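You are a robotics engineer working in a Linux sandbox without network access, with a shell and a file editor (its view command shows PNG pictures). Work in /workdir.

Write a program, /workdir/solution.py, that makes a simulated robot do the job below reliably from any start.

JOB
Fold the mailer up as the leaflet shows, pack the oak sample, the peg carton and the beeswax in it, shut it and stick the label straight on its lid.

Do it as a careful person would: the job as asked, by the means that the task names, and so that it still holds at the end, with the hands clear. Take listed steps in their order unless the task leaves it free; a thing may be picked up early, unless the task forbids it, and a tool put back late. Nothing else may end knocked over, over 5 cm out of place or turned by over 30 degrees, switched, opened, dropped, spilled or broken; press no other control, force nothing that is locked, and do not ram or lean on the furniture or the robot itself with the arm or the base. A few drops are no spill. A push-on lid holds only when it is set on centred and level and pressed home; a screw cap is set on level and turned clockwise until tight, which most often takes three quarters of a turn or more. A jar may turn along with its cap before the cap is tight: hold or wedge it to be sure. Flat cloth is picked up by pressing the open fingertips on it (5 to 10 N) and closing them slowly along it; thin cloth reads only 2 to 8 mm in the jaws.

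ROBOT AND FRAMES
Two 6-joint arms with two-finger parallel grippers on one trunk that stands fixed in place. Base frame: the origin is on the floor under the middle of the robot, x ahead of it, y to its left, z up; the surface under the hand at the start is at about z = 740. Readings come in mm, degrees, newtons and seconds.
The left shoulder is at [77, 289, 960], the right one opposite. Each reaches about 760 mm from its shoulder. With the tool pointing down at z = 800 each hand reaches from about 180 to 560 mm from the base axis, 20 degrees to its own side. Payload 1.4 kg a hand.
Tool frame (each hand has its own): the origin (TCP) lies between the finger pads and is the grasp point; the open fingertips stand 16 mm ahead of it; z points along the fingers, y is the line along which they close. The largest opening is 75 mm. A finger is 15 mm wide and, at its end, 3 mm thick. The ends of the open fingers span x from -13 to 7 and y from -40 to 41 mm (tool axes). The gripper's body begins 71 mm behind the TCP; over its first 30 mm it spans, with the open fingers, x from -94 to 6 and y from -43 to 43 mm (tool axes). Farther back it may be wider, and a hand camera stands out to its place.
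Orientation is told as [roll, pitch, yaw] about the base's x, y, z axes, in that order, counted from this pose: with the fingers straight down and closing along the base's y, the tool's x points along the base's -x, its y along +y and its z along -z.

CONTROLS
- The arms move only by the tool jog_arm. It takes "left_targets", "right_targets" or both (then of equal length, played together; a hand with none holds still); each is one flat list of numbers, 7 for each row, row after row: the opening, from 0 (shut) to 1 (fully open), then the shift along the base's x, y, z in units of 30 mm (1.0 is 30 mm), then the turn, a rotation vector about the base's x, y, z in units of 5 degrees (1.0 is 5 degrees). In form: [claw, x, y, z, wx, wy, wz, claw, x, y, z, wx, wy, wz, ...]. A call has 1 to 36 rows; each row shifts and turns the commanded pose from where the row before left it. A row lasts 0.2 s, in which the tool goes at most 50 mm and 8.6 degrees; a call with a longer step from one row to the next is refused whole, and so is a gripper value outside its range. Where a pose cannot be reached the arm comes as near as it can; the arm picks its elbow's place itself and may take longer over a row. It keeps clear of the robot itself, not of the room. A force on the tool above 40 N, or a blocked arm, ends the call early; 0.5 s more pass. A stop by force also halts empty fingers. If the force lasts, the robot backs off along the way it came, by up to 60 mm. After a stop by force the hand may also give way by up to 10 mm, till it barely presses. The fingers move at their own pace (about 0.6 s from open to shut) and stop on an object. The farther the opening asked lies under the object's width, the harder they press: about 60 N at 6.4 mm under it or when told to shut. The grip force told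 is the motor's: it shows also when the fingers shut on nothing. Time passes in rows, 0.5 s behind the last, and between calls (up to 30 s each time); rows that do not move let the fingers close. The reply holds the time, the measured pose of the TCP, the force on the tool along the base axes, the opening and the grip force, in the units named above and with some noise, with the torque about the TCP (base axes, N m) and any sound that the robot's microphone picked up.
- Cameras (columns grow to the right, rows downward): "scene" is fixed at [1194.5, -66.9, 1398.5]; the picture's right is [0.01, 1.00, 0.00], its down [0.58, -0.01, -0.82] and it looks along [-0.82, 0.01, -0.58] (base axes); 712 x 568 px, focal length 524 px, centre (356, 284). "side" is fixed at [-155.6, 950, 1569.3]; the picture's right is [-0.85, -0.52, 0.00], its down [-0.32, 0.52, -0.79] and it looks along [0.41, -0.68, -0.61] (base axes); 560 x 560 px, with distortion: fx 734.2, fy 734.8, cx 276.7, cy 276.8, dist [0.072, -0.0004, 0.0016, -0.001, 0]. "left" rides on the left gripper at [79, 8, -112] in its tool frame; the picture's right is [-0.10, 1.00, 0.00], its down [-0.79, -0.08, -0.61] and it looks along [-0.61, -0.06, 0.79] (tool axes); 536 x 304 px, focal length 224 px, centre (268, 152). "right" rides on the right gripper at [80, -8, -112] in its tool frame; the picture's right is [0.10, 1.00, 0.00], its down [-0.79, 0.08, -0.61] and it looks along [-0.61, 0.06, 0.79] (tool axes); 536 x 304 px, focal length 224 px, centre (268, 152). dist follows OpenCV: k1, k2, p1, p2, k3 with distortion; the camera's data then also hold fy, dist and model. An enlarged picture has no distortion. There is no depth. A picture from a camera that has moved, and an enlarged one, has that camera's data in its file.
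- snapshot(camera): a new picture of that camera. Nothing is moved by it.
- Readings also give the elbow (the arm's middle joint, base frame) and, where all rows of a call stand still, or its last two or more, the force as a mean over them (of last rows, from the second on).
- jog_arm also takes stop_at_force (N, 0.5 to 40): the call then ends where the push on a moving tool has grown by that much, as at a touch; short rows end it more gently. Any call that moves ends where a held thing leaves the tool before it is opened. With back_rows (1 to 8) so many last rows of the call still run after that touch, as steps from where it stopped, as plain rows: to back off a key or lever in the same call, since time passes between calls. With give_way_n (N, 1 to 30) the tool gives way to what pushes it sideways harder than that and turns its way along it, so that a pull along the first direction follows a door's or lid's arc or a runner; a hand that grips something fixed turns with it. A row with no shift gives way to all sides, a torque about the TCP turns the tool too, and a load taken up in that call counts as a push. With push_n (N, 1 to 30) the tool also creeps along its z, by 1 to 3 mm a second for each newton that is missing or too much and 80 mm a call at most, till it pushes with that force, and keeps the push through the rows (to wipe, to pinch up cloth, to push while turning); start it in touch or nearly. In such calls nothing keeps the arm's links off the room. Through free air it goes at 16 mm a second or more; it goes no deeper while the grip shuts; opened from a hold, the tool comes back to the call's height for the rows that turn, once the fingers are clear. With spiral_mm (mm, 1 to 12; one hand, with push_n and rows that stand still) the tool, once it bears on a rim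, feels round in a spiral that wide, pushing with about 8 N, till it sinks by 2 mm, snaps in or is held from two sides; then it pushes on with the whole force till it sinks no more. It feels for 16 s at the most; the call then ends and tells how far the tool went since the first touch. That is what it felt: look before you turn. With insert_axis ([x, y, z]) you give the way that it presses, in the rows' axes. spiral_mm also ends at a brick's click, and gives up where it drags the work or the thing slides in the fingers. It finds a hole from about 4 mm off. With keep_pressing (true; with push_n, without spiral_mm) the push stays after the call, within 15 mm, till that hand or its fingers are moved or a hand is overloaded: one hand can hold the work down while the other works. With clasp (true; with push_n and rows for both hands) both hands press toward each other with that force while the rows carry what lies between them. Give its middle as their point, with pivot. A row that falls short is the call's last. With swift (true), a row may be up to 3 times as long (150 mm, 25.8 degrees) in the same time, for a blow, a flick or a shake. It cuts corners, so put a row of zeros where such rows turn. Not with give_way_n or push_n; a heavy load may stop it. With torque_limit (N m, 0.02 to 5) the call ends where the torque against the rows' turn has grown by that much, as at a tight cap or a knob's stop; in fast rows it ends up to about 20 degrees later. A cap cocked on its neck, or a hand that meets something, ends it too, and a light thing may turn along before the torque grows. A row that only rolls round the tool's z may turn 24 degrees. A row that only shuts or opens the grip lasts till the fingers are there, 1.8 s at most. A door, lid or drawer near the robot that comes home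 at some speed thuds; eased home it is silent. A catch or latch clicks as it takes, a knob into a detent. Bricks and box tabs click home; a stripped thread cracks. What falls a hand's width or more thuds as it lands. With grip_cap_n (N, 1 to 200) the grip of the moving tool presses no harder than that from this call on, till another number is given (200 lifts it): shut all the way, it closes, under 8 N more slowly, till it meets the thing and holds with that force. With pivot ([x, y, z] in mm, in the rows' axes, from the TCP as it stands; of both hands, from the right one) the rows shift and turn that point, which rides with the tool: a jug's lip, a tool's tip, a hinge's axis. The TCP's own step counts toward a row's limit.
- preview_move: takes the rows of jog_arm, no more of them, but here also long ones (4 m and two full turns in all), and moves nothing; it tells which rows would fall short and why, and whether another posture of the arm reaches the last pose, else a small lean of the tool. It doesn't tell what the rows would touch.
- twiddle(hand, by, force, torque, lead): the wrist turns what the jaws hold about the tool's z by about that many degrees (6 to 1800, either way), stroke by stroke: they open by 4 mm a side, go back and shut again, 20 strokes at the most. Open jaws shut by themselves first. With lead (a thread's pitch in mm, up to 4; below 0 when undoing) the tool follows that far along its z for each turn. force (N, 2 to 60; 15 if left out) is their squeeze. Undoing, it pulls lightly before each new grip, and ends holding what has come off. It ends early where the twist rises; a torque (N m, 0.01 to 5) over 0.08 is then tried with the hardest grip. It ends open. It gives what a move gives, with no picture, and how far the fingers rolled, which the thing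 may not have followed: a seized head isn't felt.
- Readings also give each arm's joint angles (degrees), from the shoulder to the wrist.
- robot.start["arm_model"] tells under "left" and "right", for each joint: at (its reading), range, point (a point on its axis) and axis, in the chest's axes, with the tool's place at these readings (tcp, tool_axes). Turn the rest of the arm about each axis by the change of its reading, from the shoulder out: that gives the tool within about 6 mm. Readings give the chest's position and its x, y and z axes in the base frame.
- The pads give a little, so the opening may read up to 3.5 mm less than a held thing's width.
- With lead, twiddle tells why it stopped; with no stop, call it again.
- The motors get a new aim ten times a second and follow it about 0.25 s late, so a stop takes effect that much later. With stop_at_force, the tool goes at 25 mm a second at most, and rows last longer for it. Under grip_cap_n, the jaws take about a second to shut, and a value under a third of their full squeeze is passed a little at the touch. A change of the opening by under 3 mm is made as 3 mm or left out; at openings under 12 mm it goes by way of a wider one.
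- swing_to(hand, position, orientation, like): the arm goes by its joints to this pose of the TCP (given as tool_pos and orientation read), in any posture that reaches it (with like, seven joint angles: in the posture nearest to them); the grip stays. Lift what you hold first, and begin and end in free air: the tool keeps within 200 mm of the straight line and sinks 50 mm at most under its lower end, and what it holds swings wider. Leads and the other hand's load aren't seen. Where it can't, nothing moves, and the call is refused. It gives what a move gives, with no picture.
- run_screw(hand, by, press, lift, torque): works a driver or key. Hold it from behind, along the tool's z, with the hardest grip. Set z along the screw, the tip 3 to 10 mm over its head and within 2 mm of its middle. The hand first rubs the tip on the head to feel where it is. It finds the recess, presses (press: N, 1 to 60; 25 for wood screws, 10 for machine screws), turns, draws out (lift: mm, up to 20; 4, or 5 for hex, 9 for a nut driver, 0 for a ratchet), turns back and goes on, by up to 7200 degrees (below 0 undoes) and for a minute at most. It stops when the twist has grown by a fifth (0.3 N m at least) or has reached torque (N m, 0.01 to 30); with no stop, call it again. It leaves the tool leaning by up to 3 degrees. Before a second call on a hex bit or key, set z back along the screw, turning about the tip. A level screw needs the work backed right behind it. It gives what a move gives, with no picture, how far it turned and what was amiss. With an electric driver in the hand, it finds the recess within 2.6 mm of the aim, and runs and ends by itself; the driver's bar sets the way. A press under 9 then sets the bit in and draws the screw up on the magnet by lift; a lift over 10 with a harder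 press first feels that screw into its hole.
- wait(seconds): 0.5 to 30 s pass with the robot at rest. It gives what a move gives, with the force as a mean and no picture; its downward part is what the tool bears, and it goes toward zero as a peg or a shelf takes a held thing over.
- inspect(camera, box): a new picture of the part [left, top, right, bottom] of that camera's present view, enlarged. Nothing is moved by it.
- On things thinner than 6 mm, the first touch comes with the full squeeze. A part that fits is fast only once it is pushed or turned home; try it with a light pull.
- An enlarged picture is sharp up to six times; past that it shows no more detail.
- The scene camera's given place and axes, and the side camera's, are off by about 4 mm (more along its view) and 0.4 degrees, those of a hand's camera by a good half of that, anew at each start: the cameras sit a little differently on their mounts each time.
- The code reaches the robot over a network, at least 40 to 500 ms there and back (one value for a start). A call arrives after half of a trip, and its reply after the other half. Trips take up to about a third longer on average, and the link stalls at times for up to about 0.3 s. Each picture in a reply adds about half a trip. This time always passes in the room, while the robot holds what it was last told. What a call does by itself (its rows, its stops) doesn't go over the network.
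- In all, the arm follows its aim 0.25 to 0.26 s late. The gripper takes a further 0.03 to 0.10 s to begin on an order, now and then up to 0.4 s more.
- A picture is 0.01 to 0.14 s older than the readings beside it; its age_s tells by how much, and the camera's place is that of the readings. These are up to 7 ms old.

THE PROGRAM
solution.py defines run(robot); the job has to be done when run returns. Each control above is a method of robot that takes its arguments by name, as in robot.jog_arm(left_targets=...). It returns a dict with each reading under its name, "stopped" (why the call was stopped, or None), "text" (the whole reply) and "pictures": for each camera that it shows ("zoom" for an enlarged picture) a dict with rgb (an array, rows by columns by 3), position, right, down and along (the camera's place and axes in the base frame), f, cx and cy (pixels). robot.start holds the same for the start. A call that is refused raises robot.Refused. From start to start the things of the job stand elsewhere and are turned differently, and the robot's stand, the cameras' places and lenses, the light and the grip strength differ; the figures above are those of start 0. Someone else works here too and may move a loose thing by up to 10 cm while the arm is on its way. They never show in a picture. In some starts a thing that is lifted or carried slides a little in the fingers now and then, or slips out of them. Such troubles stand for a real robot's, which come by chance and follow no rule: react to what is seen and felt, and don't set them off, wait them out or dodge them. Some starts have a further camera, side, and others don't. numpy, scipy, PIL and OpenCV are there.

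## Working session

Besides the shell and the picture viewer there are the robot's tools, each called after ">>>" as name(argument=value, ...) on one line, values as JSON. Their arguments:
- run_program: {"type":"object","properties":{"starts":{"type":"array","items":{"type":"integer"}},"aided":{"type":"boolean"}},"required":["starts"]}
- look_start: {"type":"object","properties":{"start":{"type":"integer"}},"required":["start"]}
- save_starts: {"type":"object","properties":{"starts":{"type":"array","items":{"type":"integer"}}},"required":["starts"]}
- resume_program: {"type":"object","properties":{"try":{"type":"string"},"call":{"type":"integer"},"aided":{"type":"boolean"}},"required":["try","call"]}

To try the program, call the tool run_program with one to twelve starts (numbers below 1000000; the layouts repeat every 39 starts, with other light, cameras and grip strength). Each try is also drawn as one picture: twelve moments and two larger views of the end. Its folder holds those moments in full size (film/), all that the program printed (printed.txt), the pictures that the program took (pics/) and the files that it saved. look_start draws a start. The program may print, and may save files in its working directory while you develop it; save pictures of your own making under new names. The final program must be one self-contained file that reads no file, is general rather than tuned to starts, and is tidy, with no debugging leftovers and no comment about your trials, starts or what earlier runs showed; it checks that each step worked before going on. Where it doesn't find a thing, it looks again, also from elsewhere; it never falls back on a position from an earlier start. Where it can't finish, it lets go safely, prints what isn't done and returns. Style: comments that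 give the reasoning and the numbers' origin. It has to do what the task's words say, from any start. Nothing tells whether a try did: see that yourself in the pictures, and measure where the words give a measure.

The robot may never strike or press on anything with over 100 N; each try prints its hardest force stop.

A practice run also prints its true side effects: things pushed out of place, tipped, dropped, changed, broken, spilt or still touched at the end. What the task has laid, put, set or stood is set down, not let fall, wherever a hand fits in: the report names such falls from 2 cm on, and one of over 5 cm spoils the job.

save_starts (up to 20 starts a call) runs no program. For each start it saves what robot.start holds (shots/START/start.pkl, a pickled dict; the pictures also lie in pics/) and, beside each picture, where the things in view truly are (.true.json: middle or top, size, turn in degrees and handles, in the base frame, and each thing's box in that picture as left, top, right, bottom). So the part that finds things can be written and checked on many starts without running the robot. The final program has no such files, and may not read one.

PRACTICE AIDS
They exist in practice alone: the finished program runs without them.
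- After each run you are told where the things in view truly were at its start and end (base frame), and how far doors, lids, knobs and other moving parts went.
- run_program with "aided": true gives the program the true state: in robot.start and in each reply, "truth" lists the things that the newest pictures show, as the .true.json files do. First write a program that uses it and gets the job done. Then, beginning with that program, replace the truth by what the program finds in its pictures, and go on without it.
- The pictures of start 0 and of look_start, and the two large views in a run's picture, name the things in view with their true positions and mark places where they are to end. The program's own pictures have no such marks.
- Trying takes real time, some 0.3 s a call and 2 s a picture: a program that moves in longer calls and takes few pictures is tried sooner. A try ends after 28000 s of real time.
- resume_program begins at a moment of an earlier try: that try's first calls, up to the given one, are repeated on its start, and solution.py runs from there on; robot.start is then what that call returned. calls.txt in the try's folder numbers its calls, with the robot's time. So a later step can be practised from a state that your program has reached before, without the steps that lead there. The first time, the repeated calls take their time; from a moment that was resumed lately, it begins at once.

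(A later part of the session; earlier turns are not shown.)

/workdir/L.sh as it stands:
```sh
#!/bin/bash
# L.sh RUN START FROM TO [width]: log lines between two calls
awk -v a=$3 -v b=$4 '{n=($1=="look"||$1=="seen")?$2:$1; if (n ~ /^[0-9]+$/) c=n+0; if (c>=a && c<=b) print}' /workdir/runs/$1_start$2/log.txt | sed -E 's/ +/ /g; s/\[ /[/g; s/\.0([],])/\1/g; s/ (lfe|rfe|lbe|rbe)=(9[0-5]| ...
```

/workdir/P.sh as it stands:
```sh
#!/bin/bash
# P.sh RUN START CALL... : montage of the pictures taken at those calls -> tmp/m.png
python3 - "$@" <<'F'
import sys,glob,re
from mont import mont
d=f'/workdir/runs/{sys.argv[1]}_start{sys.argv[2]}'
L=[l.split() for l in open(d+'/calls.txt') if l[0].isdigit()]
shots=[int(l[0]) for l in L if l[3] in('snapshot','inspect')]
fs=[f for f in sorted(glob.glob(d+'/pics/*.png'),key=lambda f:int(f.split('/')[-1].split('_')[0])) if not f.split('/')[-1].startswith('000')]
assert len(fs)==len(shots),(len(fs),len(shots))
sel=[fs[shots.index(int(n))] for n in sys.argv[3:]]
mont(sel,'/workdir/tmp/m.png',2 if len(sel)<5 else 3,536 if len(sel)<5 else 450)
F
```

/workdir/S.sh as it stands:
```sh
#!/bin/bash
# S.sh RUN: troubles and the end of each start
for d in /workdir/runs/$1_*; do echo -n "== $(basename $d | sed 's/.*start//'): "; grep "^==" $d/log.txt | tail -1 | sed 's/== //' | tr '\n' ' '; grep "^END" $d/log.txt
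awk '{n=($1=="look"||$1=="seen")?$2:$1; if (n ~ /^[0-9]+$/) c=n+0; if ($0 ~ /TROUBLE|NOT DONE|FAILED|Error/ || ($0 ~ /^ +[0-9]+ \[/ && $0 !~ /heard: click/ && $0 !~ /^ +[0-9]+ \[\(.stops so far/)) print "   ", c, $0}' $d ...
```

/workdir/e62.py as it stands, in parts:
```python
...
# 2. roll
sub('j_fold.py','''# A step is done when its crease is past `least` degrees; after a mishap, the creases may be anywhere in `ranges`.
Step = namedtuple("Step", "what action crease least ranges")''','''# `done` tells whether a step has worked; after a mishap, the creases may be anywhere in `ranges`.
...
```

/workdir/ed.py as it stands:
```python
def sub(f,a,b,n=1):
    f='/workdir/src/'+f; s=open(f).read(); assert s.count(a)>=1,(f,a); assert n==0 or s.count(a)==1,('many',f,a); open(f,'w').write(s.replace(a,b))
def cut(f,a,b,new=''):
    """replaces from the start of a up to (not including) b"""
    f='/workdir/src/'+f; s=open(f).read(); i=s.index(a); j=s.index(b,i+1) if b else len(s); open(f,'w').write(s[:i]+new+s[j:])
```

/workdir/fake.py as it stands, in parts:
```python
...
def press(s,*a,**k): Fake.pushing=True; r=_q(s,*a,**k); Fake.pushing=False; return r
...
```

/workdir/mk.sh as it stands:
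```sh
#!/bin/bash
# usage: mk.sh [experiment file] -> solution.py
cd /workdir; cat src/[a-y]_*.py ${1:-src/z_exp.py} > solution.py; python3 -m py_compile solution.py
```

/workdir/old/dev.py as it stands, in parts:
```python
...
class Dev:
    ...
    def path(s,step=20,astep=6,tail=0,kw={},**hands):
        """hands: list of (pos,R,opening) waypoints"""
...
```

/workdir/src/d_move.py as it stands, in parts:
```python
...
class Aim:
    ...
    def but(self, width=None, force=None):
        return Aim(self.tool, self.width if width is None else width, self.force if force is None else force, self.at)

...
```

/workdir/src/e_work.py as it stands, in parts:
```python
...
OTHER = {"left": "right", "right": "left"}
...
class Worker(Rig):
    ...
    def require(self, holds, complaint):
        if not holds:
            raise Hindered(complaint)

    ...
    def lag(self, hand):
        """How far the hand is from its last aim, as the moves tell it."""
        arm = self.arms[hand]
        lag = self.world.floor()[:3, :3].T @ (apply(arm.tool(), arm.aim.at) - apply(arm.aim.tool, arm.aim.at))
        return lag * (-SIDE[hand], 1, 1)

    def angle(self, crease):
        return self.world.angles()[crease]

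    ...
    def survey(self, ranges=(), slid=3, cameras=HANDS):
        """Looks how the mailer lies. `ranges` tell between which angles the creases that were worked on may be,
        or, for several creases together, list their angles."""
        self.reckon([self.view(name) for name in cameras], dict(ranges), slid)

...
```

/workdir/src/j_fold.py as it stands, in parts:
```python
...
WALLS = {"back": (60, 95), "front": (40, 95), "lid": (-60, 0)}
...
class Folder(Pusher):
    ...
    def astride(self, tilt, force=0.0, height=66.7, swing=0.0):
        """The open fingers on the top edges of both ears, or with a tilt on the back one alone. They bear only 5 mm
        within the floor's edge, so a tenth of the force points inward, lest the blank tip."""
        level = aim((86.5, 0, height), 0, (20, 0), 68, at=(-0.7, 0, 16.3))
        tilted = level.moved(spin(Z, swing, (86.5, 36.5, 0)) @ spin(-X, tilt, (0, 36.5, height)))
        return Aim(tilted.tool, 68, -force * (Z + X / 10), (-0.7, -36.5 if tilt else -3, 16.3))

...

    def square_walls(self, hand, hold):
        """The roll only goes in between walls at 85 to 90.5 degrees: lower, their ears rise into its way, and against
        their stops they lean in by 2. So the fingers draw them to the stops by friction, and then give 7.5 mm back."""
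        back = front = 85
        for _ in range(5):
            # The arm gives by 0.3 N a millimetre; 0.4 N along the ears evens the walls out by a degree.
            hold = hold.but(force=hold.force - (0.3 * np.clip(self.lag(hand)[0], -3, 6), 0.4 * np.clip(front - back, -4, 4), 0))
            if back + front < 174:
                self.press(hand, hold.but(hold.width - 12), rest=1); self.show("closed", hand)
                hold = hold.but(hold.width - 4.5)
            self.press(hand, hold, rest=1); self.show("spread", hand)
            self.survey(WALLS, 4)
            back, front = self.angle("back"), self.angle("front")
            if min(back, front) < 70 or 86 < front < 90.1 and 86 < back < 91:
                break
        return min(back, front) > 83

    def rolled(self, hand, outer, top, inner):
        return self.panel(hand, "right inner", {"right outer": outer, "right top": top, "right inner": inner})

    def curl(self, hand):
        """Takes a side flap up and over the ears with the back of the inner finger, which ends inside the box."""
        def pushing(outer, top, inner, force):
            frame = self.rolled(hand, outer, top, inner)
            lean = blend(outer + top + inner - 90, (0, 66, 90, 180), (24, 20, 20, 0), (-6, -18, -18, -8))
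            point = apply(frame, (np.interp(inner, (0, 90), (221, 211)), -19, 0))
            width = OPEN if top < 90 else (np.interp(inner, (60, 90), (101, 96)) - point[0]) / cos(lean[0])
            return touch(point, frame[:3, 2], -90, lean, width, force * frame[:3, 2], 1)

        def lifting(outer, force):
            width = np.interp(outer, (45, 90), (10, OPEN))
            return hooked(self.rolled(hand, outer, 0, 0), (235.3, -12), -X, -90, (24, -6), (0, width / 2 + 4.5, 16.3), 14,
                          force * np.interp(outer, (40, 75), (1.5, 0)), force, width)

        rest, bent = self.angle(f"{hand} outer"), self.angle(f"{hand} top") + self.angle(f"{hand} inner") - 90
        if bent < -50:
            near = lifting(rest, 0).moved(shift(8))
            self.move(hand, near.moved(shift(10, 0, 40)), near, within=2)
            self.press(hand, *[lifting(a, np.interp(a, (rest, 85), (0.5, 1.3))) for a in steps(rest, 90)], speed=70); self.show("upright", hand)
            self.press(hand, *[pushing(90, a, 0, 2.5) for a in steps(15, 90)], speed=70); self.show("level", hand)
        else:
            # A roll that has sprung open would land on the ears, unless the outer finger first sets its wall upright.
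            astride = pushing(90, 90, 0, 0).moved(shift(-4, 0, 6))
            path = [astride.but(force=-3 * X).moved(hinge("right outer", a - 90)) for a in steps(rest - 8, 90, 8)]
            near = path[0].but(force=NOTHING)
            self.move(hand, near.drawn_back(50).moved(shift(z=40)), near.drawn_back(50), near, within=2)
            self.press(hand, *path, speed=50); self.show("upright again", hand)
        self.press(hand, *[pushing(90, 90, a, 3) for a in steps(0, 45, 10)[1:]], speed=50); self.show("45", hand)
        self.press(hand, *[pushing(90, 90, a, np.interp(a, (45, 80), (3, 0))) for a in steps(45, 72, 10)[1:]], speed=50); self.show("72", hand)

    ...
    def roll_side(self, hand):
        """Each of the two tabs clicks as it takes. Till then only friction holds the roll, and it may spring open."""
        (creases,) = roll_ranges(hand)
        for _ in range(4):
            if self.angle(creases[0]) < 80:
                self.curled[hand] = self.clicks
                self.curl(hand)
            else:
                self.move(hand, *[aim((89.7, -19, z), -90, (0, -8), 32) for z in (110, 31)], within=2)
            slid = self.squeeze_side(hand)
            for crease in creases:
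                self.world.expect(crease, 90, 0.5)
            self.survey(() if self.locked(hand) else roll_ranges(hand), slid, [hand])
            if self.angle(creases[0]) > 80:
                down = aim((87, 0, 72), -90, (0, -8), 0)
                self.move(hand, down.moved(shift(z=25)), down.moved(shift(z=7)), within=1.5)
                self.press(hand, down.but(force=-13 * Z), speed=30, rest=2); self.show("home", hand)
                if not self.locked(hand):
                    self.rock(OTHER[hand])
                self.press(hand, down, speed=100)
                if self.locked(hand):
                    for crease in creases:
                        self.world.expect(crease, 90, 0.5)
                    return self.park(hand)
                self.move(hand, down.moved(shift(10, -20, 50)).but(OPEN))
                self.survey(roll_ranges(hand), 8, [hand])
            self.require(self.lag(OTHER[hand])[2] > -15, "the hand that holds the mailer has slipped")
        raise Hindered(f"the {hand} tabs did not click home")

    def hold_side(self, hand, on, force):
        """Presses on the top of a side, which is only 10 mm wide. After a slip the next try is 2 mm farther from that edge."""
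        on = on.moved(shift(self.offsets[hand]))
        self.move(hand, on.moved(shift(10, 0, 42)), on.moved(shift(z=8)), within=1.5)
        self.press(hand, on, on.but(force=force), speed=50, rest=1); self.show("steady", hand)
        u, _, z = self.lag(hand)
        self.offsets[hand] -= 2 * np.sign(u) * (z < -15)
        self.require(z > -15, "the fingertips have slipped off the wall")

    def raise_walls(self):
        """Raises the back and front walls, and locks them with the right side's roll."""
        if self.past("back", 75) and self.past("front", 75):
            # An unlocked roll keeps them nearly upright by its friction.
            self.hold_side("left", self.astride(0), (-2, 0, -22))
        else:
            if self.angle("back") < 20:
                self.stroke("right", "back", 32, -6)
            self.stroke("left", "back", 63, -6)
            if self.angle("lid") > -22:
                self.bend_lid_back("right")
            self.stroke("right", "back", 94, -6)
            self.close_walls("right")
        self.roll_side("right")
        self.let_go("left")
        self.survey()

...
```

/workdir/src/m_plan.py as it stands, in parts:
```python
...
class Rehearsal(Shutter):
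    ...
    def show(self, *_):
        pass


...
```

```bash
cd /workdir && for s in 95 69 80 82 55 90; do echo "-- $s"; awk '/ back 94:/{on=1} on{print} /TROUBLE|upright/{if(on) exit}' runs/068_start$s/log.txt | sed -E 's/ +/ /g; s/\[ /[/g; s/ (row|low|ro|lo)=[0-9]+//g' | cut -c1-190 | awk '!(/look/ && p==$2) {print} {p=$2}' | head -24; done
```

```text
-- 95
335 t=510 back 94: r [90 27 -2] err[1 -2 -2] w2.1 g53 F[-1 6 9] M=386,0,742,-86,0 rbe=90 rfe=90 bw=92 fw=48
 look 337 148/289 [384. 1.2 -86.1] fr=47 ba=93 li=-32 rfe=93 rbe=92 lfe=92 lbe=93 | M=386,0,742,-86,0 rbe=90 rfe=90 bw=92 fw=48
342 t=518 landed: l [-87 35 66] err[0 -1 -1] w67.8 g0 F[-5 0 18] M=385,0,741,-86,0 rbe=90 lbe=90 rfe=90 lfe=90 bw=92
346 t=525 alone: l [-87 35 66] err[-1 -1 -1] w67.6 g0 F[-4 0 18] M=385,0,741,-86,0 lbe=90 lfe=90 bw=92
 look 348 215/378 [384.4 0.2 -86.3] fr=49 ba=92 li=-29 rfe=93 rbe=92 lfe=91 lbe=93 | M=385,0,741,-86,0 lbe=90 lfe=90 bw=92
352 t=534 pinched: r [88 -58 64] err[0 -1 -1] w2.5 g21 F[2 -1 2] M=385,0,741,-86,0 rfe=91 lbe=91 lfe=90 rbe=90 fw=48
353 t=536 front: r [90 -18 49] err[1 -6 4] w2.5 g21 F[2 -8 6] M=385,0,741,-86,0 rfe=90 rbe=90 lbe=91 lfe=90 fw=85
354 t=537 up: r [89 -14 42] err[1 -2 3] w2.5 g20 F[0 2 16] M=385,0,741,-86,0 rfe=91 rbe=90 lbe=91 lfe=90 fw=92
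355 t=539 both: l [-88 1 67] err[-1 -2 0] w68.0 g0 F[-1 4 20] M=385,0,741,-86,0 rfe=91 rbe=90 lfe=90 lbe=91 fw=92
359 t=546 alone: l [-88 1 67] err[-1 -2 0] w68.0 g0 F[0 5 21] M=385,0,741,-86,0 lfe=90 lbe=92 fw=92 bw=90
360 t=547 closed: l [-87 -4 66] err[0 -7 0] w55.9 g0 F[-4 0 21] M=385,0,741,-86,0 lfe=90 lbe=92 fw=92
361 t=548 spread: l [-87 -5 68] err[-1 -8 1] w63.4 g0 F[-4 -1 21] M=385,0,741,-86,0 lfe=90 lbe=93 fw=88 bw=73
 look 363 253/420 [384. 0. -86.1] fr=89 ba=74 li=-31 rfe=93 rbe=92 lfe=91 lbe=93 | M=385,0,741,-86,0 lfe=90 lbe=93 fw=88 bw=73
364 t=550 closed: l [-87 -6 66] err[0 -9 -1] w51.1 g0 F[-1 4 20] M=385,0,742,-86,0 lfe=92 lbe=92 fw=92 rfe=91
365 t=551 spread: l [-87 -4 66] err[-1 -7 0] w58.8 g0 F[-2 3 19] M=385,0,742,-86,0 lfe=92 lbe=92 fw=91 rfe=91
 look 367 193/453 [384.6 0.1 -86.3] fr=91 ba=58 li=-49 rfe=93 rbe=92 lfe=91 lbe=93 | M=385,0,742,-86,0 lfe=92 lbe=91 fw=91 rfe=91
TROUBLE raise the walls and roll the right side the back wall has slipped
-- 69
349 t=567 back 94: r [89 25 -1] err[0 -4 -1] w2.1 g50 F[-4 5 10] M=377,93,743,-94,1 rbe=90 rfe=90 bw=92
 look 351 154/308 [369.9 92.9 -94.4] fr=50 ba=93 li=-32 rfe=98 rbe=93 lfe=93 lbe=94 | M=377,93,743,-94,1 rbe=90 rfe=90 bw=92
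354 t=573 landed: l [-86 35 65] err[0 -1 -1] w67.5 g0 F[-2 -3 16] M=376,93,741,-94,0 rbe=89 lbe=90 rfe=90 lfe=89
358 t=581 alone: l [-86 35 65] err[0 -1 -2] w67.2 g0 F[-3 -3 18] M=376,92,741,-94,0 lbe=90 lfe=89 bw=92
 look 360 250/383 [371.7 92.9 -94.5] fr=51 ba=92 li=-31 rfe=98 rbe=93 lfe=93 lbe=94 | M=376,92,741,-94,0 lbe=90 lfe=89 bw=92
365 t=592 pinched: r [88 -55 65] err[0 0 0] w2.8 g8 F[1 -2 3] M=376,92,741,-94,0 rfe=91 lbe=90 lfe=89 rbe=89 fw=49
366 t=594 front: r [90 -9 44] err[2 3 -1] w2.8 g5 F[4 -7 3] M=377,92,741,-94,0 rfe=89 rbe=89 lbe=90 lfe=89 fw=88
367 t=595 up: r [89 -11 33] err[1 1 -6] w2.8 g5 F[-1 1 10] M=377,92,741,-94,0 rfe=89 rbe=89 lbe=90 lfe=89 fw=92
368 t=597 both: l [-85 1 67] err[1 -2 0] w67.5 g0 F[-2 5 20] M=377,92,741,-94,0 rfe=89 rbe=89 lfe=89 lbe=90 fw=92
372 t=604 alone: l [-85 2 67] err[1 -1 0] w67.5 g0 F[-3 4 20] M=377,92,741,-94,0 lfe=89 lbe=91 fw=92 bw=91
373 t=605 closed: l [-86 -4 66] err[1 -7 -1] w55.6 g0 F[0 5 21] M=377,92,741,-94,0 lfe=89 lbe=91 fw=92 bw=76
374 t=607 spread: l [-85 -5 67] err[1 -8 1] w63.0 g0 F[0 3 22] M=377,92,741,-94,0 lfe=88 lbe=91 fw=88
 look 376 294/417 [373.5 91.8 -94. ] fr=88 ba=74 li=-29 rfe=98 rbe=93 lfe=93 lbe=94 | M=377,92,741,-94,0 lfe=88 lbe=91 fw=88
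377 t=609 closed: l [-86 -9 65] err[0 -12 -2] w50.8 g0 F[-2 1 23] M=377,92,742,-94,0 lfe=88 lbe=91 fw=92 rfe=89
378 t=610 spread: l [-87 -5 65] err[-1 -8 -2] w58.4 g0 F[-2 3 24] M=377,92,742,-94,0 lfe=89 lbe=91 fw=92 bw=43
 look 380 185/414 [372.3 92.6 -93.7] fr=93 ba=60 li=-47 rfe=98 rbe=93 lfe=92 lbe=94 | M=377,92,742,-94,0 lfe=89 lbe=91 fw=92 bw=43
TROUBLE raise the walls and roll the right side the back wall has slipped
-- 80
318 t=597 back 94: r [90 24 -3] err[2 -5 -3] w2.0 g60 F[-2 6 8] M=385,-18,743,-84,1 rbe=90 rfe=90 bw=92
 look 320 168/303 [380.4 -16.3 -84.3] fr=50 ba=94 li=-32 rfe=97 rbe=93 lfe=93 lbe=94 | M=385,-18,743,-84,1 rbe=90 rfe=90 bw=92
323 t=604 landed: l [-85 36 67] err[1 0 0] w67.7 g0 F[-2 0 18] M=382,-20,741,-85,0 rbe=90 lbe=90 rfe=90 lfe=90 bw=92
327 t=612 alone: l [-85 36 67] err[2 0 0] w67.7 g0 F[-1 0 18] M=382,-20,741,-85,0 lbe=90 lfe=90 bw=92 li=-31
 look 329 253/389 [378.6 -15.9 -84.9] fr=48 ba=92 li=-30 rfe=97 rbe=93 lfe=93 lbe=94 | M=382,-20,741,-85,0 lbe=90 lfe=90 bw=92 li=-31
332 t=622 pinched: r [90 -58 65] err[1 0 0] w2.0 g60 F[0 2 1] M=382,-20,741,-85,0 rfe=91 lbe=90 lfe=90 rbe=90 fw=50
333 t=624 front: r [92 -7 45] err[4 5 0] w3.1 g5 F[2 -8 4] M=384,-20,741,-84,0 rfe=89 rbe=90 lbe=90 lfe=90 fw=92
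334 t=626 up: r [92 -9 40] err[3 3 1] w3.1 g6 F[0 3 13] M=384,-20,741,-84,0 rfe=89 rbe=90 lbe=90 lfe=90 fw=92
335 t=628 both: l [-85 4 68] err[1 1 1] w67.7 g0 F[-1 5 21] M=384,-20,741,-84,0 rfe=89 rbe=90 lbe=90 lfe=90 fw=92
339 t=636 alone: l [-85 4 68] err[1 1 1] w68.0 g0 F[-1 3 22] M=384,-20,741,-84,0 lbe=92 lfe=90 bw=91 fw=92
340 t=637 closed: l [-86 -2 66] err[1 -5 -1] w55.8 g0 F[2 5 20] M=384,-20,741,-84,0 lfe=90 lbe=94 fw=92 bw=79
341 t=638 spread: l [-85 -1 68] err[2 -4 1] w63.6 g0 F[1 2 22] M=384,-20,741,-84,0 lfe=90 lbe=95 fw=89 bw=74
 look 343 257/431 [380.6 -16.3 -84.1] fr=89 ba=74 li=-30 rfe=97 rbe=93 lfe=93 lbe=94 | M=384,-20,741,-84,0 lfe=90 lbe=95 fw=89 bw=74
344 t=641 closed: l [-87 -6 65] err[-1 -9 -2] w51.3 g0 F[-2 -1 22] M=384,-20,741,-84,0 lfe=90 lbe=94 fw=92 bw=74
345 t=642 spread: l [-88 -6 67] err[-2 -9 0] w58.8 g0 F[-3 1 26] M=384,-20,741,-84,0 lfe=89 lbe=94 fw=88 bw=72
 look 347 222/433 [379.8 -13.9 -83.8] fr=88 ba=72 li=-30 rfe=97 rbe=93 lfe=93 lbe=94 | M=384,-20,741,-84,0 lfe=89 lbe=94 fw=88 bw=72
 348 ['stopped in row 2 (left hand): the force on the tool passed its limit at 40 N (the readings are from after the stop); the commanded pose is now the measured one', ('stops so far', '1, 
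 349 [('stops so far', '1, the hardest at 40 N')]
349 t=646 closed: l [-84 -5 66] err[2 -8 -1] w46.6 g0 F[-1 7 26] M=384,-21,741,-84,0 lfe=93 lbe=92 fw=92 bw=43
 350 [('stops so far', '1, the hardest at 40 N')]
350 t=648 spread: l [-85 -3 64] err[2 -6 -3] w54.1 g0 F[-1 5 27] M=384,-21,741,-84,0 lfe=93 lbe=92 fw=92 bw=43
 look 352 156/438 [378.7 -11.6 -83.6] fr=93 ba=60 li=-46 rfe=96 rbe=93 lfe=92 lbe=94 | M=384,-21,741,-84,0 lfe=93 lbe=92 fw=92 bw=43
TROUBLE raise the walls and roll the right side the back wall has slipped
-- 82
330 t=562 back 94: r [88 25 -1] err[-1 -4 -1] w2.0 g52 F[-1 4 8] M=368,-75,744,-87,1 rbe=89 rfe=90 bw=92
 look 332 103/279 [365.1 -80.4 -88.7] fr=51 ba=96 li=-33 rfe=92 rbe=92 lfe=91 lbe=94 | M=368,-75,744,-87,1 rbe=89 rfe=90 bw=92
334 t=567 landed: l [-85 36 68] err[1 0 1] w68.2 g0 F[-1 3 19] M=366,-77,741,-88,0 rbe=89 lbe=89 rfe=90 lfe=89
338 t=575 alone: l [-85 36 68] err[1 0 1] w68.2 g0 F[-1 2 19] M=366,-77,741,-88,0 lbe=90 lfe=89 bw=92 li=-32
 look 340 226/397 [366.9 -80.2 -88.5] fr=50 ba=92 li=-30 rfe=92 rbe=92 lfe=91 lbe=94 | M=366,-77,741,-88,0 lbe=90 lfe=89 bw=92 li=-32
343 t=584 pinched: r [89 -56 65] err[0 0 0] w2.0 g54 F[-2 2 0] M=366,-77,742,-88,0 rfe=89 lbe=90 lfe=89 rbe=89 fw=49
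344 t=586 front: r [91 -7 44] err[3 5 -1] w2.7 g6 F[1 -8 2] M=369,-78,741,-87,0 rfe=88 rbe=89 lbe=90 lfe=89 fw=91
345 t=587 up: r [90 -9 38] err[1 3 0] w2.7 g6 F[0 1 10] M=369,-78,741,-87,0 rfe=88 rbe=89 lbe=90 lfe=89 fw=92
346 t=589 both: l [-83 3 69] err[3 0 2] w68.2 g0 F[-2 4 22] M=369,-78,741,-87,0 rfe=88 rbe=89 lfe=89 lbe=90 fw=92
350 t=596 alone: l [-83 3 69] err[3 0 2] w68.2 g0 F[-2 2 22] M=369,-78,741,-87,0 lfe=90 lbe=90 fw=92 bw=92
351 t=598 closed: l [-84 0 68] err[2 -3 1] w56.6 g0 F[2 1 22] M=370,-78,741,-87,0 lfe=90 lbe=89 fw=92 bw=90
352 t=599 spread: l [-85 0 69] err[2 -3 2] w62.8 g0 F[1 1 23] M=370,-78,741,-87,0 lfe=91 lbe=89 fw=89 bw=82
 look 354 218/388 [370.4 -80.3 -87.7] fr=90 ba=83 li=-29 rfe=93 rbe=92 lfe=91 lbe=94 | M=370,-78,741,-87,0 lfe=91 lbe=89 fw=89 bw=82
355 t=602 closed: l [-84 -5 67] err[2 -8 1] w51.5 g0 F[-1 0 23] M=370,-78,741,-87,0 lfe=91 lbe=88 fw=92 bw=81
356 t=603 spread: l [-85 -6 69] err[2 -9 2] w58.1 g0 F[-2 -2 24] M=370,-78,741,-87,0 lfe=91 lbe=88 fw=88 bw=79
 look 358 247/395 [371.1 -81.3 -87.4] fr=88 ba=80 li=-28 rfe=93 rbe=92 lfe=91 lbe=94 | M=370,-78,741,-87,0 lfe=91 lbe=88 fw=88 bw=79
359 t=606 closed: l [-89 -9 66] err[-2 -12 -1] w46.8 g0 F[-4 3 22] M=370,-78,741,-87,0 lfe=90 lbe=87 fw=92 bw=79
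360 t=607 spread: l [-88 -10 67] err[-2 -13 1] w54.2 g0 F[-3 3 26] M=370,-78,741,-87,0 lfe=91 lbe=88 fw=88 bw=77
 look 362 196/378 [370. -77.5 -86.9] fr=87 ba=79 li=-31 rfe=93 rbe=92 lfe=91 lbe=94 | M=370,-78,741,-87,0 lfe=91 lbe=88 fw=88 bw=77
363 t=609 closed: l [-84 -12 66] err[3 -15 -1] w41.7 g0 F[2 7 22] M=370,-78,742,-87,0 lfe=91 lbe=88 fw=92 rfe=89
364 t=610 spread: l [-84 -11 67] err[2 -14 0] w49.5 g0 F[1 5 21] M=370,-78,742,-87,0 lfe=90 lbe=88 fw=90 rfe=89
 look 366 141/445 [368.3 -76.6 -86.5] fr=90 ba=60 li=-47 rfe=93 rbe=92 lfe=91 lbe=94 | M=370,-78,742,-87,0 lfe=90 lbe=88 fw=90 rfe=89
TROUBLE raise the walls and roll the right side the back wall has slipped
-- 55
325 t=457 back 94: r [87 27 0] err[-2 -2 0] w2.1 g57 F[-2 6 9] M=396,-40,743,-95,1 rbe=90 rfe=90 bw=92
 look 327 168/287 [390.3 -38.2 -94.9] fr=48 ba=93 li=-33 rfe=90 rbe=92 lfe=92 lbe=92 | M=396,-40,743,-95,1 rbe=90 rfe=90 bw=92
330 t=462 landed: l [-84 33 64] err[2 -4 -3] w67.6 g0 F[1 2 19] M=394,-40,741,-95,0 rbe=90 lbe=90 rfe=90 lfe=90
334 t=469 alone: l [-84 33 64] err[2 -4 -3] w67.6 g0 F[0 1 19] M=394,-41,741,-95,0 lbe=90 lfe=90 bw=92 li=-31
 look 336 215/400 [389. -36.5 -94.7] fr=47 ba=94 li=-32 rfe=90 rbe=92 lfe=92 lbe=92 | M=394,-41,741,-95,0 lbe=90 lfe=90 bw=92 li=-31
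339 t=477 pinched: r [89 -59 65] err[1 1 0] w2.8 g7 F[-1 0 3] M=394,-41,741,-95,0 rfe=91 lbe=90 lfe=90 fw=48 rbe=90
340 t=479 front: r [91 -7 46] err[3 5 1] w3.0 g7 F[3 -7 4] M=395,-41,741,-94,0 rfe=89 rbe=90 lbe=90 lfe=90 fw=90
341 t=480 up: r [89 -9 41] err[1 3 2] w3.0 g8 F[1 0 12] M=395,-41,741,-94,0 rfe=90 rbe=90 lbe=90 lfe=90 fw=92
342 t=482 both: l [-83 -1 64] err[3 -4 -2] w67.6 g0 F[1 6 20] M=395,-41,741,-94,0 rfe=90 rbe=90 lbe=90 lfe=90 fw=92
346 t=488 alone: l [-83 -1 64] err[3 -4 -2] w67.6 g0 F[0 5 20] M=395,-41,741,-94,0 lbe=89 lfe=90 bw=92 fw=92
347 t=489 closed: l [-85 -3 63] err[2 -6 -3] w55.7 g0 F[1 2 20] M=395,-41,742,-94,0 lfe=89 lbe=90 fw=92 bw=92
348 t=490 spread: l [-85 -3 65] err[1 -6 -2] w63.2 g0 F[1 1 22] M=395,-41,742,-94,0 lfe=88 lbe=88 fw=89 bw=89
 look 350 174/371 [389.2 -34.1 -93.4] fr=90 ba=92 li=-32 rfe=90 rbe=92 lfe=92 lbe=92 | M=395,-41,742,-94,0 lfe=88 lbe=88 fw=89 bw=89
351 t=492 spread: l [-84 2 66] err[2 -1 -1] w63.2 g0 F[2 2 20] M=395,-41,742,-94,0 lfe=88 lbe=86 fw=90 bw=88
 look 353 186/376 [389.5 -34.7 -93.5] fr=90 ba=90 li=-31 rfe=90 rbe=92 lfe=92 lbe=92 | M=395,-41,742,-94,0 lfe=88 lbe=86 fw=90 bw=88
354 t=493 spread: l [-86 1 66] err[1 -2 -1] w63.2 g0 F[0 -3 24] M=395,-41,743,-94,1 lfe=87 lbe=86 fw=89 bw=89
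 look 356 158/376 [389.6 -31.8 -94.1] fr=89 ba=90 li=-30 rfe=90 rbe=92 lfe=92 lbe=92 | M=395,-41,743,-94,1 lfe=87 lbe=86 fw=89 bw=89
 360 ['stopped in row 15 (left hand): the force on the tool passed its limit at 86 N (the readings are from after the stop); the commanded pose is now the measured one', ('stops so far', '1,
 361 [('stops so far', '1, the hardest at 86 N')]
361 t=504 upright: r [90 -14 130] err[-5 -2 1] w75.0 g0 F[2 -7 -1] M=389,-28,825,-76,64 lbe=76 lfe=85 llw=4 bw=64 li=-27 rfe=90
-- 90
370 t=548 back 94: r [90 28 0] err[1 -1 0] w2.3 g51 F[0 5 8] M=361,-105,743,-90,1 rbe=90 rfe=89 bw=92
 look 372 132/263 [360. -107.7 -90.8] fr=49 ba=94 li=-32 rfe=94 rbe=91 lfe=91 lbe=93 | M=361,-105,743,-90,1 rbe=90 rfe=89 bw=92
375 t=553 landed: l [-87 33 65] err[0 -3 -2] w67.6 g0 F[-3 -1 16] M=359,-106,741,-91,0 rbe=90 lbe=90 rfe=89 lfe=90
379 t=560 alone: l [-87 33 65] err[0 -3 -2] w67.6 g0 F[-3 -1 18] M=359,-106,741,-91,0 lbe=90 lfe=90 bw=92 li=-31
 look 381 253/385 [358.2 -106.7 -91. ] fr=49 ba=92 li=-30 rfe=93 rbe=91 lfe=90 lbe=93 | M=359,-106,741,-91,0 lbe=90 lfe=90 bw=92 li=-31
384 t=568 pinched: r [90 -58 63] err[1 -1 -2] w3.0 g3 F[-1 0 1] M=359,-106,741,-91,0 rfe=89 lbe=90 lfe=90 rbe=90 fw=48
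385 t=569 front: r [93 -5 45] err[4 7 0] w3.0 g3 F[1 -6 2] M=363,-109,741,-89,0 rfe=88 rbe=90 lbe=90 lfe=90 fw=87
386 t=570 up: r [93 -6 40] err[4 6 1] w3.0 g4 F[1 2 13] M=363,-109,741,-89,0 rfe=88 rbe=90 lbe=90 lfe=90 fw=89
387 t=572 both: l [-87 1 65] err[0 -2 -1] w67.6 g0 F[2 5 20] M=363,-109,741,-89,0 rfe=88 rbe=90 lfe=90 lbe=90 fw=89
391 t=579 alone: l [-86 2 66] err[0 -1 -1] w67.3 g0 F[0 4 20] M=363,-109,741,-89,0 lfe=90 lbe=90 bw=89 fw=89
392 t=580 closed: l [-86 3 64] err[0 0 -2] w57.0 g3 F[2 3 19] M=363,-109,741,-89,0 lbe=90 lfe=91 bw=92 fw=92
393 t=581 spread: l [-86 3 66] err[0 0 -1] w63.5 g0 F[-1 1 20] M=363,-109,741,-89,0 lbe=89 lfe=90 bw=89 fw=90
 look 395 237/352 [362. -109.1 -88.6] fr=90 ba=89 li=-27 rfe=94 rbe=92 lfe=90 lbe=93 | M=363,-109,741,-89,0 lbe=89 lfe=90 bw=89 fw=90
397 t=588 upright: r [92 -12 132] err[-2 0 2] w74.5 g0 F[0 0 0] M=363,-109,742,-89,0 riw=7 lbe=89 lfe=90 rwt=7 rfe=89
```

```bash
cd /workdir && grep -n -A32 "^PANELS\|^def panels\|^CARD" src/a_geo.py | head -70; ./P.sh 068 80 342 343; ./P.sh 068 80 342 343 >/dev/null; python3 - <<'F'
from PIL import Image
print(Image.open('/workdir/tmp/m.png').size)
F
```

```text
14:CARD = 3.0
15-HANDS = ("left", "right")
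16-
17-
18-# ---------------------------------------------------------------- poses (4 x 4, mm and degrees)
19-
20-def unit(v):
21-    return np.asarray(v, float) / np.linalg.norm(v)
22-
23-
24-def pose(R, p):
25-    T = np.eye(4)
26-    T[:3, :3], T[:3, 3] = R, p
27-    return T
28-
29-
30-def shift(x=0.0, y=0.0, z=0.0):
31-    return pose(np.eye(3), (x, y, z))
32-
33-
34-def spin(axis, degrees, about=(0, 0, 0)):
35-    """A turn about the line through `about` along the unit vector `axis`."""
36-    x, y, z = axis
37-    K = np.array([[0, -z, y], [z, 0, -x], [-y, x, 0]])
38-    R = np.eye(3) + np.sin(np.radians(degrees)) * K + (1 - np.cos(np.radians(degrees))) * K @ K
39-    return pose(R, about - R @ about)
40-
41-
42-def nudge(six, about):
43-    """A turn by the rotation vector six[3:] about a point, then a shift by six[:3]."""
44-    angle = np.linalg.norm(six[3:])
45-    return shift(*six[:3]) @ spin(six[3:] / max(angle, 1e-12), angle, about)
46-
--
104:PANELS = blank_panels()
105-CREASES = list(PANELS)[1:]
106-
107-
108-def panel_frames(floor, angles):
109-    """name -> the pose that carries the flat blank's coordinates to where that panel is."""
110-    frames = {"floor": floor}
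111-    for name in CREASES:
112-        parent, at, axis, _ = PANELS[name]
113-        frames[name] = frames[parent] @ spin(axis, angles.get(name, 0.0), at)
114-    return frames
115-
116-
117-def lineage(name):
118-    """The creases between the floor and a panel."""
119-    return [] if name == "floor" else lineage(PANELS[name][0]) + [name]
120-
121-
122-def panel_map():
123-    """Which panel (counted from 1) each square millimetre of the flat blank belongs to."""
124-    owner = np.zeros((640, 640), np.uint8)
125-    for k, (_, _, _, outline) in enumerate(PANELS.values()):
126-        cv2.fillPoly(owner, [np.round((outline[:, :2] + 320) * 8).astype(np.int32)], k + 1, shift=3)
127-    return owner
128-
129-
130-OWNER = panel_map()
131-
132-
133-def owner_at(points):
134-    ij = np.clip(np.nan_to_num(points[..., :2]) + 320.5, 0, 639).astype(int)
135-    return OWNER[ij[..., 1], ij[..., 0]]
136-
(1072, 304)
```

View /workdir/tmp/m.png

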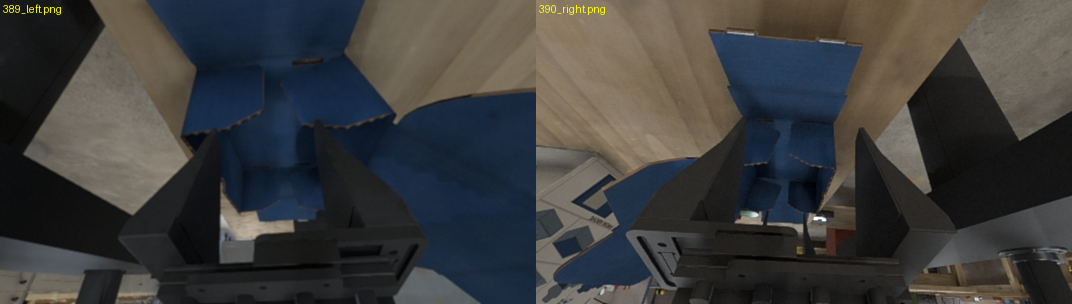

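```bash
cd /workdir && sed -n 68,104p src/a_geo.py; ./L.sh 068 55 354 372 220; for s in 78 84 110 79 88 89; do echo "-- $s"; awk '/ both:/{on=1} on{print} /TROUBLE|upright/{if(on) exit}' runs/068_start$s/log.txt | sed -E 's/ +/ /g; s/\[ /[/g; s/ (row|low|ro|lo)=[0-9]+//g' | grep -v look | cut -c1-130 | head -7; done
```

```text
# ---------------------------------------------------------------- the blank

def mirrored(half):
    return half + [(-u, v) for u, v in reversed(half)]


def blank_panels():
    """name -> (parent, point on the crease, crease axis, outline), as the blank lies flat."""
    notch = [(11 * cos(a), -127.5 + 11 * sin(a)) for a in (70, 35, 0)]
    corner = [(55 + 22 * cos(a), 283 + 22 * sin(a)) for a in (0, 22, 45, 68, 90)]
    panels = {
        "floor": (None, (0, 0), X, mirrored([(93.2, -59), (93.2, 59)])),
        "front": ("floor", (0, -59), -X, mirrored(notch + [(90.3, -127.5), (90.3, -59)])),
        "back": ("floor", (0, 59), X, mirrored([(90.3, 59), (90.3, 128)])),
        "lid": ("back", (0, 128), X, mirrored([(82.4, 128), (82.4, 243)])),
        "tuck": ("lid", (0, 243), X, mirrored([(77, 243)] + corner)),
    }
    ear = [(90, 62), (141, 62), (144, 65), (144, 110.5), (119, 124), (90, 125.3)]
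    one_side = {
        "front ear": ("front", 90, [(u, -v) for u, v in ear]),
        "back ear": ("back", 90, ear),
        "outer": ("floor", 93.2, [(93.2, -60.2), (162.3, -60.2), (162.3, 60.2), (93.2, 60.2)]),
        "top": ("outer", 162.3, [(162.3, -56.3), (169.2, -56), (169.2, 56), (162.3, 56.3)]),
        "inner": ("top", 169.2, [(169.2, -56), (235.3, -52.8), (235.3, 52.8), (169.2, 56)]),
        "wing": ("lid", 81.7, [(81.7, 130.5), (91, 131.4), (99.3, 134.6), (111.2, 142.7), (124, 155.2),
                               (136.6, 171.6), (141, 179.4), (141, 214.5), (81.7, 236)]),
    }
    for side, s in (("right", 1), ("left", -1)):
        for name, (parent, crease, outline) in one_side.items():
            parent = f"{side} {parent}" if parent in one_side else parent
            panels[f"{side} {name}"] = (parent, (s * crease, 0), -s * Y, [(s * u, v) for u, v in outline])
    return {name: (parent, np.array([*at, CARD / 2]), axis, np.array([(u, v, CARD / 2) for u, v in outline]))
            for name, (parent, at, axis, outline) in panels.items()}


PANELS = blank_panels()
354 t=493 spread: l [-86 1 66] err[1 -2 -1] w63.2 g0 F[0 -3 24] M=395,-41,743,-94,1 lfe=87 lbe=86 low=16 fw=89 bw=89
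 look 356 158/376 [389.6 -31.8 -94.1] fr=89 ba=90 li=-30 ro=19 lo=16 | M=395,-41,743,-94,1 lfe=87 lbe=86 low=16 fw=89 bw=89
 360 ['stopped in row 15 (left hand): the force on the tool passed its limit at 86 N (the readings are from after the stop); the commanded pose is now the measured one', ('stops so far', '1, the hardest at 86 N'), ('stop
361 t=504 upright: r [90 -14 130] err[-5 -2 1] w75.0 g0 F[2 -7 -1] M=389,-28,825,-76,64 lbe=76 low=64 lfe=85 llw=4 bw=64 row=31 li=-27
362 t=507 level: r [41 -26 65] err[7 -7 -10] w70.8 g0 F[0 0 2] M=383,-28,826,-77,65 lbe=76 low=65 lfe=85 llw=7 bw=64 fw=54 li=-26
363 t=508 45: r [67 -31 28] err[18 -12 -13] w49.5 g0 F[5 -3 1] M=383,-28,826,-77,65 lbe=76 low=65 lfe=85 llw=7 bw=64 fw=54 li=-26
364 t=509 72: r [73 -22 27] err[4 -3 -3] w27.6 g0 F[3 -3 1] M=383,-28,826,-77,65 lbe=76 low=65 lfe=85 llw=7 bw=64 fw=54 li=-26
365 t=511 pinched 0: r [91 -24 24] err[2 -5 -7] w0.0 g44 F[3 -3 1] M=383,-28,826,-77,65 lbe=76 low=65 lfe=85 llw=7 bw=64 fw=54 li=-26
367 t=514 opened: r [88 -20 20] err[-1 -1 -2] w32.0 g0 F[2 -3 2] M=383,-28,826,-77,65 lbe=76 low=65 lfe=85 llw=7 bw=64 li=-26 fw=54
 look 369 0/249 [389.6 -31.8 -94.1] fr=89 ba=90 li=-30 ro=90 rt=90 ri=90 lo=16 | M=383,-28,826,-77,65 lbe=76 low=65 lfe=85 llw=7 row=31 bw=64 fw=54
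 look 369 5/198 [368.1 -6.9 -81.4] fr=89 ba=90 li=-30 ro=90 rt=90 ri=90 lo=16 | M=383,-28,826,-77,65 lbe=76 low=65 lfe=85 llw=7 row=31 bw=64 fw=54
 look 369 5/138 [363.9 28.2 -63.2] fr=89 ba=90 li=-30 ro=90 rt=90 ri=90 lo=16 | M=383,-28,826,-77,65 lbe=76 low=65 lfe=85 llw=7 row=31 bw=64 fw=54
 look 369 43/184 [344.7 103.2 -75.9] fr=89 ba=90 li=-30 ro=80 rt=80 ri=80 lo=16 | M=383,-28,826,-77,65 lbe=76 low=65 lfe=85 llw=7 row=31 bw=64 fw=54
TROUBLE raise the walls and roll the right side the mailer has been moved
-- 78
347 t=515 both: l [-87 2 67] err[-1 -1 0] w67.3 g0 F[0 4 19] M=346,-119,741,-90,0 rfe=90 rbe=91 lbe=89 lfe=90 fw=90
351 t=521 alone: l [-87 3 67] err[-1 0 0] w67.3 g0 F[0 3 20] M=345,-119,741,-91,0 lbe=87 lfe=90 bw=89 fw=91
352 t=522 closed: l [-87 1 65] err[-1 -2 -1] w56.3 g0 F[1 2 19] M=345,-119,741,-91,0 lfe=90 lbe=89 fw=92 bw=91
353 t=523 spread: l [-88 1 67] err[-1 -2 0] w62.9 g0 F[-1 2 20] M=345,-119,741,-91,0 lfe=90 lbe=88 fw=90 bw=88
357 t=531 upright: r [94 -11 131] err[0 1 1] w74.5 g0 F[3 4 0] M=345,-119,741,-91,0 riw=7 lfe=90 lbe=88 rwt=8 rfe=91
-- 84
411 t=741 both: l [-86 -2 66] err[1 -5 -1] w67.6 g0 F[1 3 20] M=352,-101,741,-90,0 rfe=89 rbe=91 lfe=90 lbe=90 fw=92
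415 t=749 alone: l [-86 -2 66] err[1 -5 -1] w67.6 g0 F[1 2 19] M=352,-101,741,-90,0 lfe=90 lbe=90 fw=92 bw=92
416 t=750 closed: l [-86 -2 65] err[0 -5 -2] w55.9 g0 F[0 1 18] M=352,-101,741,-90,0 lfe=90 lbe=90 fw=92 bw=92
417 t=752 spread: l [-87 -3 66] err[0 -6 -1] w63.5 g0 F[-1 -1 19] M=352,-101,741,-90,0 lfe=89 lbe=89 fw=89 bw=89
422 t=762 upright: r [92 -11 131] err[-2 1 1] w74.9 g0 F[1 4 -1] M=352,-101,742,-90,0 riw=7 lfe=89 lbe=89 rwt=7 rfe=89
-- 110
370 t=576 both: l [-85 2 67] err[1 -1 1] w67.6 g0 F[-1 2 22] M=387,70,741,-93,0 rfe=90 rbe=89 lfe=89 lbe=90 fw=92
374 t=583 alone: l [-85 2 67] err[1 -1 1] w67.6 g0 F[-1 2 23] M=387,70,741,-93,0 lfe=89 lbe=90 fw=92 bw=92
375 t=584 closed: l [-86 -1 66] err[1 -4 0] w56.6 g0 F[0 3 22] M=387,70,741,-93,0 lfe=90 lbe=91 fw=92 bw=91
376 t=585 spread: l [-86 0 67] err[0 -3 0] w63.1 g0 F[0 1 23] M=387,70,741,-93,0 lfe=89 lbe=91 fw=90 bw=88
380 t=593 upright: r [92 -13 130] err[-2 -1 0] w74.9 g0 F[2 -3 1] M=387,70,742,-93,0 riw=6 lfe=90 lbe=91 rwt=7 rfe=90
-- 79
366 t=533 both: l [-84 1 64] err[3 -2 -2] w67.7 g0 F[-2 5 20] M=393,47,741,-97,0 rfe=89 rbe=90 lfe=90 lbe=90 fw=92
370 t=539 alone: l [-84 1 65] err[3 -2 -2] w67.8 g0 F[-2 4 20] M=393,47,741,-97,0 lbe=90 lfe=90 bw=92 fw=92
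371 t=540 closed: l [-84 -2 65] err[3 -5 -2] w55.7 g0 F[0 3 20] M=393,47,742,-97,0 lfe=90 lbe=92 fw=92 bw=80
372 t=541 spread: l [-85 -1 66] err[1 -4 -1] w63.2 g0 F[1 0 21] M=393,47,742,-97,0 lfe=90 lbe=92 fw=89 bw=76
375 t=543 closed: l [-86 -7 63] err[1 -10 -4] w50.9 g0 F[0 0 24] M=393,47,742,-97,0 lfe=89 lbe=92 fw=92 bw=75
376 t=544 spread: l [-86 -8 64] err[0 -11 -3] w58.3 g0 F[0 1 26] M=393,47,742,-97,0 lfe=89 lbe=92 fw=88 bw=73
379 t=546 closed: l [-86 -8 64] err[1 -11 -3] w46.9 g0 F[1 7 21] M=393,47,744,-97,2 lfe=88 lbe=92 fw=92 rfe=90
-- 88
369 t=642 both: l [-88 2 66] err[-2 -1 -1] w67.9 g0 F[0 4 21] M=370,-57,741,-88,0 rfe=90 rbe=90 lbe=92 lfe=90 fw=92
373 t=649 alone: l [-88 3 66] err[-1 0 -1] w67.9 g0 F[0 3 21] M=370,-57,741,-88,0 lbe=92 lfe=90 bw=90 fw=92
374 t=650 closed: l [-88 -2 66] err[-1 -5 -1] w55.7 g0 F[-2 4 21] M=371,-57,741,-88,0 lfe=90 lbe=93 fw=92 bw=77
375 t=652 spread: l [-87 -2 67] err[-1 -5 1] w63.2 g0 F[-1 1 22] M=371,-57,741,-88,0 lfe=90 lbe=93 fw=89 bw=74
 378 ['stopped in row 2 (left hand): the force on the tool passed its limit at 40 N (the readings are from after the stop); the co
 379 [('stops so far', '1, the hardest at 40 N')]
379 t=656 closed: l [-85 -3 64] err[1 -6 -3] w51.0 g0 F[-2 2 25] M=371,-57,741,-88,0 lfe=97 lbe=92 fw=92 bw=43
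-- 89
357 t=640 both: l [-85 0 67] err[2 -3 0] w67.9 g0 F[-3 4 21] M=362,23,741,-106,0 rfe=90 rbe=90 lfe=90 lbe=90 fw=92
361 t=647 alone: l [-85 0 67] err[2 -3 0] w67.9 g0 F[-1 3 22] M=362,23,741,-106,0 lfe=90 lbe=90 fw=92 bw=92
362 t=649 closed: l [-86 -4 67] err[1 -7 0] w56.0 g0 F[0 2 21] M=363,23,741,-107,0 lfe=90 lbe=91 fw=92
363 t=650 spread: l [-86 -6 67] err[1 -9 0] w63.5 g0 F[2 2 22] M=363,23,742,-107,0 lfe=90 lbe=90 fw=88 bw=74
366 t=652 closed: l [-86 -9 66] err[0 -12 -1] w51.3 g0 F[0 1 24] M=363,23,742,-107,0 lfe=90 lbe=91 fw=92 rfe=90
367 t=654 spread: l [-86 -6 65] err[0 -9 -1] w58.9 g0 F[0 5 25] M=363,23,742,-107,0 lfe=90 lbe=91 fw=92 rfe=90
TROUBLE raise the walls and roll the right side the back wall has slipped
```

```bash
cd /workdir && cat > /tmp/p.py <<'F'
import sys; sys.path.insert(0,'/workdir')
from ed import *
f='j_fold.py'
sub(f, '''within the floor's edge, so a tenth of the force points inward, lest the blank tip."""''', '''within the floor's edge and push inward a little, lest the blank tip; an ear yields to 3.7 N."""''')
sub(f, "-force * (Z + X / 10)", "-force * (Z + X / (12 if tilt else 7))")
cut(f, "    def square_walls(", "    def rolled(", '''    def square_walls(self, hand, hold):
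        """The roll only goes in between walls at 85 to 90.5 degrees: lower, their ears rise into its way, and against
        their stops they lean in by 2. So the fingers draw them to the stops by friction, and then give 7.5 mm back."""
        # Under 60 mm, a finger that slides on its ear gets on the cut corner.
        self.press(hand, hold.but(63), rest=1); self.show("closed", hand)
        hold = hold.but(70.5)
        for _ in range(4):
            self.press(hand, hold, rest=1); self.show("spread", hand)
            self.survey(WALLS, 4)
            back, front = min(self.angle("back"), 90), self.angle("front")
            if min(back, front) < 78 or 86 < front < 90.1 and back > 86:
                break
            # A degree of a wall is 1.15 mm at its top, and takes about 0.4 N along the ears.
            excess = 1.15 * (177 - back - front)
            hold = hold.but(hold.width - excess * (excess > 3), hold.force - 0.4 * np.clip(front - back, -4, 4) * Y)
        return min(back, front) > 83

''')
sub(f, 'self.hold_side("left", self.astride(0), (-2, 0, -22))', 'self.hold_side("left", self.astride(0), (-3, 0, -22))')
sub(f, '''speed=70); self.show("upright", hand)
''', '''speed=70); self.show("upright", hand)
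            self.check_hold(OTHER[hand])
''')
sub(f, '''            self.require(self.lag(OTHER[hand])[2] > -15, "the hand that holds the mailer has slipped")
''', '''            self.check_hold(OTHER[hand])
''')
sub(f, '''        self.require(z > -15, "the fingertips have slipped off the wall")
''', '''        self.check_hold(hand)

    def check_hold(self, hand):
        self.require(self.lag(hand)[2] > -15, "the fingertips have slipped off the wall")
''')
F
python3 /tmp/p.py; export OMP_NUM_THREADS=1; ./mk.sh && V=9 python3 fake.py 9 | cut -c1-160 | grep -E "require|TROUBLE|END|Err|FAIL"; ./S.sh 068 170 5 | grep -A5 -E "== (90|110|78|84):" | grep -v "^--" | head -30
```

```text
require the fingertips have slipped off the wall < 289 t=474 level
require the fingertips have slipped off the wall < 311 t=512 upright
require the fingertips have slipped off the wall < 312 t=515 level
require the fingertips have slipped off the wall < 409 t=682 raised
require the fingertips have slipped off the wall < 440 t=738 pinched
END 527 910.9999999999998 cpu 25 wall 24 MB 333 < 
== 110: stick the label done at call 680 t=1121 END 680 1120.7 cpu 36 wall 1906 MB 292
== 55: crease the front wall done at call 291 t=397 END 429 613.9 cpu 57 wall 1040 MB 220
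 360 360 ['stopped in row 15 (left hand): the force on the tool passed its limit at 86 N (the readings are from after the stop); the commanded pose is now the measured on
 369 TROUBLE raise the walls and roll the right side the mailer has been moved
 386 TROUBLE raise the walls and roll the right side the card is not in the jaws
 401 TROUBLE raise the walls and roll the right side the card is not in the jaws
== 78: stick the label done at call 657 t=1019 END 657 1019.3 cpu 35 wall 1766 MB 220
== 79: crease the front wall done at call 310 t=443 END 573 834.0 cpu 35 wall 1411 MB 244
 382 TROUBLE raise the walls and roll the right side the back wall has slipped
 423 423 ['stopped in row 1 (left hand): the force on the tool passed its limit at 40 N (the readings are from after the stop); the commanded pose is now the measured one
 443 TROUBLE raise the walls and roll the right side the mailer has been moved
 505 TROUBLE raise the walls and roll the right side the back wall has slipped
== 84: stick the label done at call 739 t=1380 END 739 1379.9 cpu 39 wall 2234 MB 246
 429 429 ['stopped in row 5 (left hand): the force on the tool passed its limit at 40 N (the readings are from after the stop); the commanded pose is now the measured one
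== 88: crease the front wall done at call 305 t=519 END 480 830.0 cpu 38 wall 1338 MB 289
 378 378 ['stopped in row 2 (left hand): the force on the tool passed its limit at 40 N (the readings are from after the stop); the commanded pose is now the measured one
 382 TROUBLE raise the walls and roll the right side the back wall has slipped
 434 TROUBLE raise the walls and roll the right side the back wall has slipped
== 90: stick the label done at call 736 t=1117 END 736 1116.6 cpu 39 wall 1907 MB 267
 538 538 ['stopped in row 6 (left hand): the held thing left the tool; the commanded pose is now the measured one', ('stopped in row 6 (left hand)', 'the held thing left 
 538 TROUBLE pack stopped in row 6 (left hand): the held thing left the tool; the commanded pose is now the measured one
== 95: crease the front wall done at call 302 t=449 END 493 736.0 cpu 38 wall 1268 MB 261
 367 TROUBLE raise the walls and roll the right side the back wall has slipped
 399 TROUBLE raise the walls and roll the right side the back wall has slipped
```

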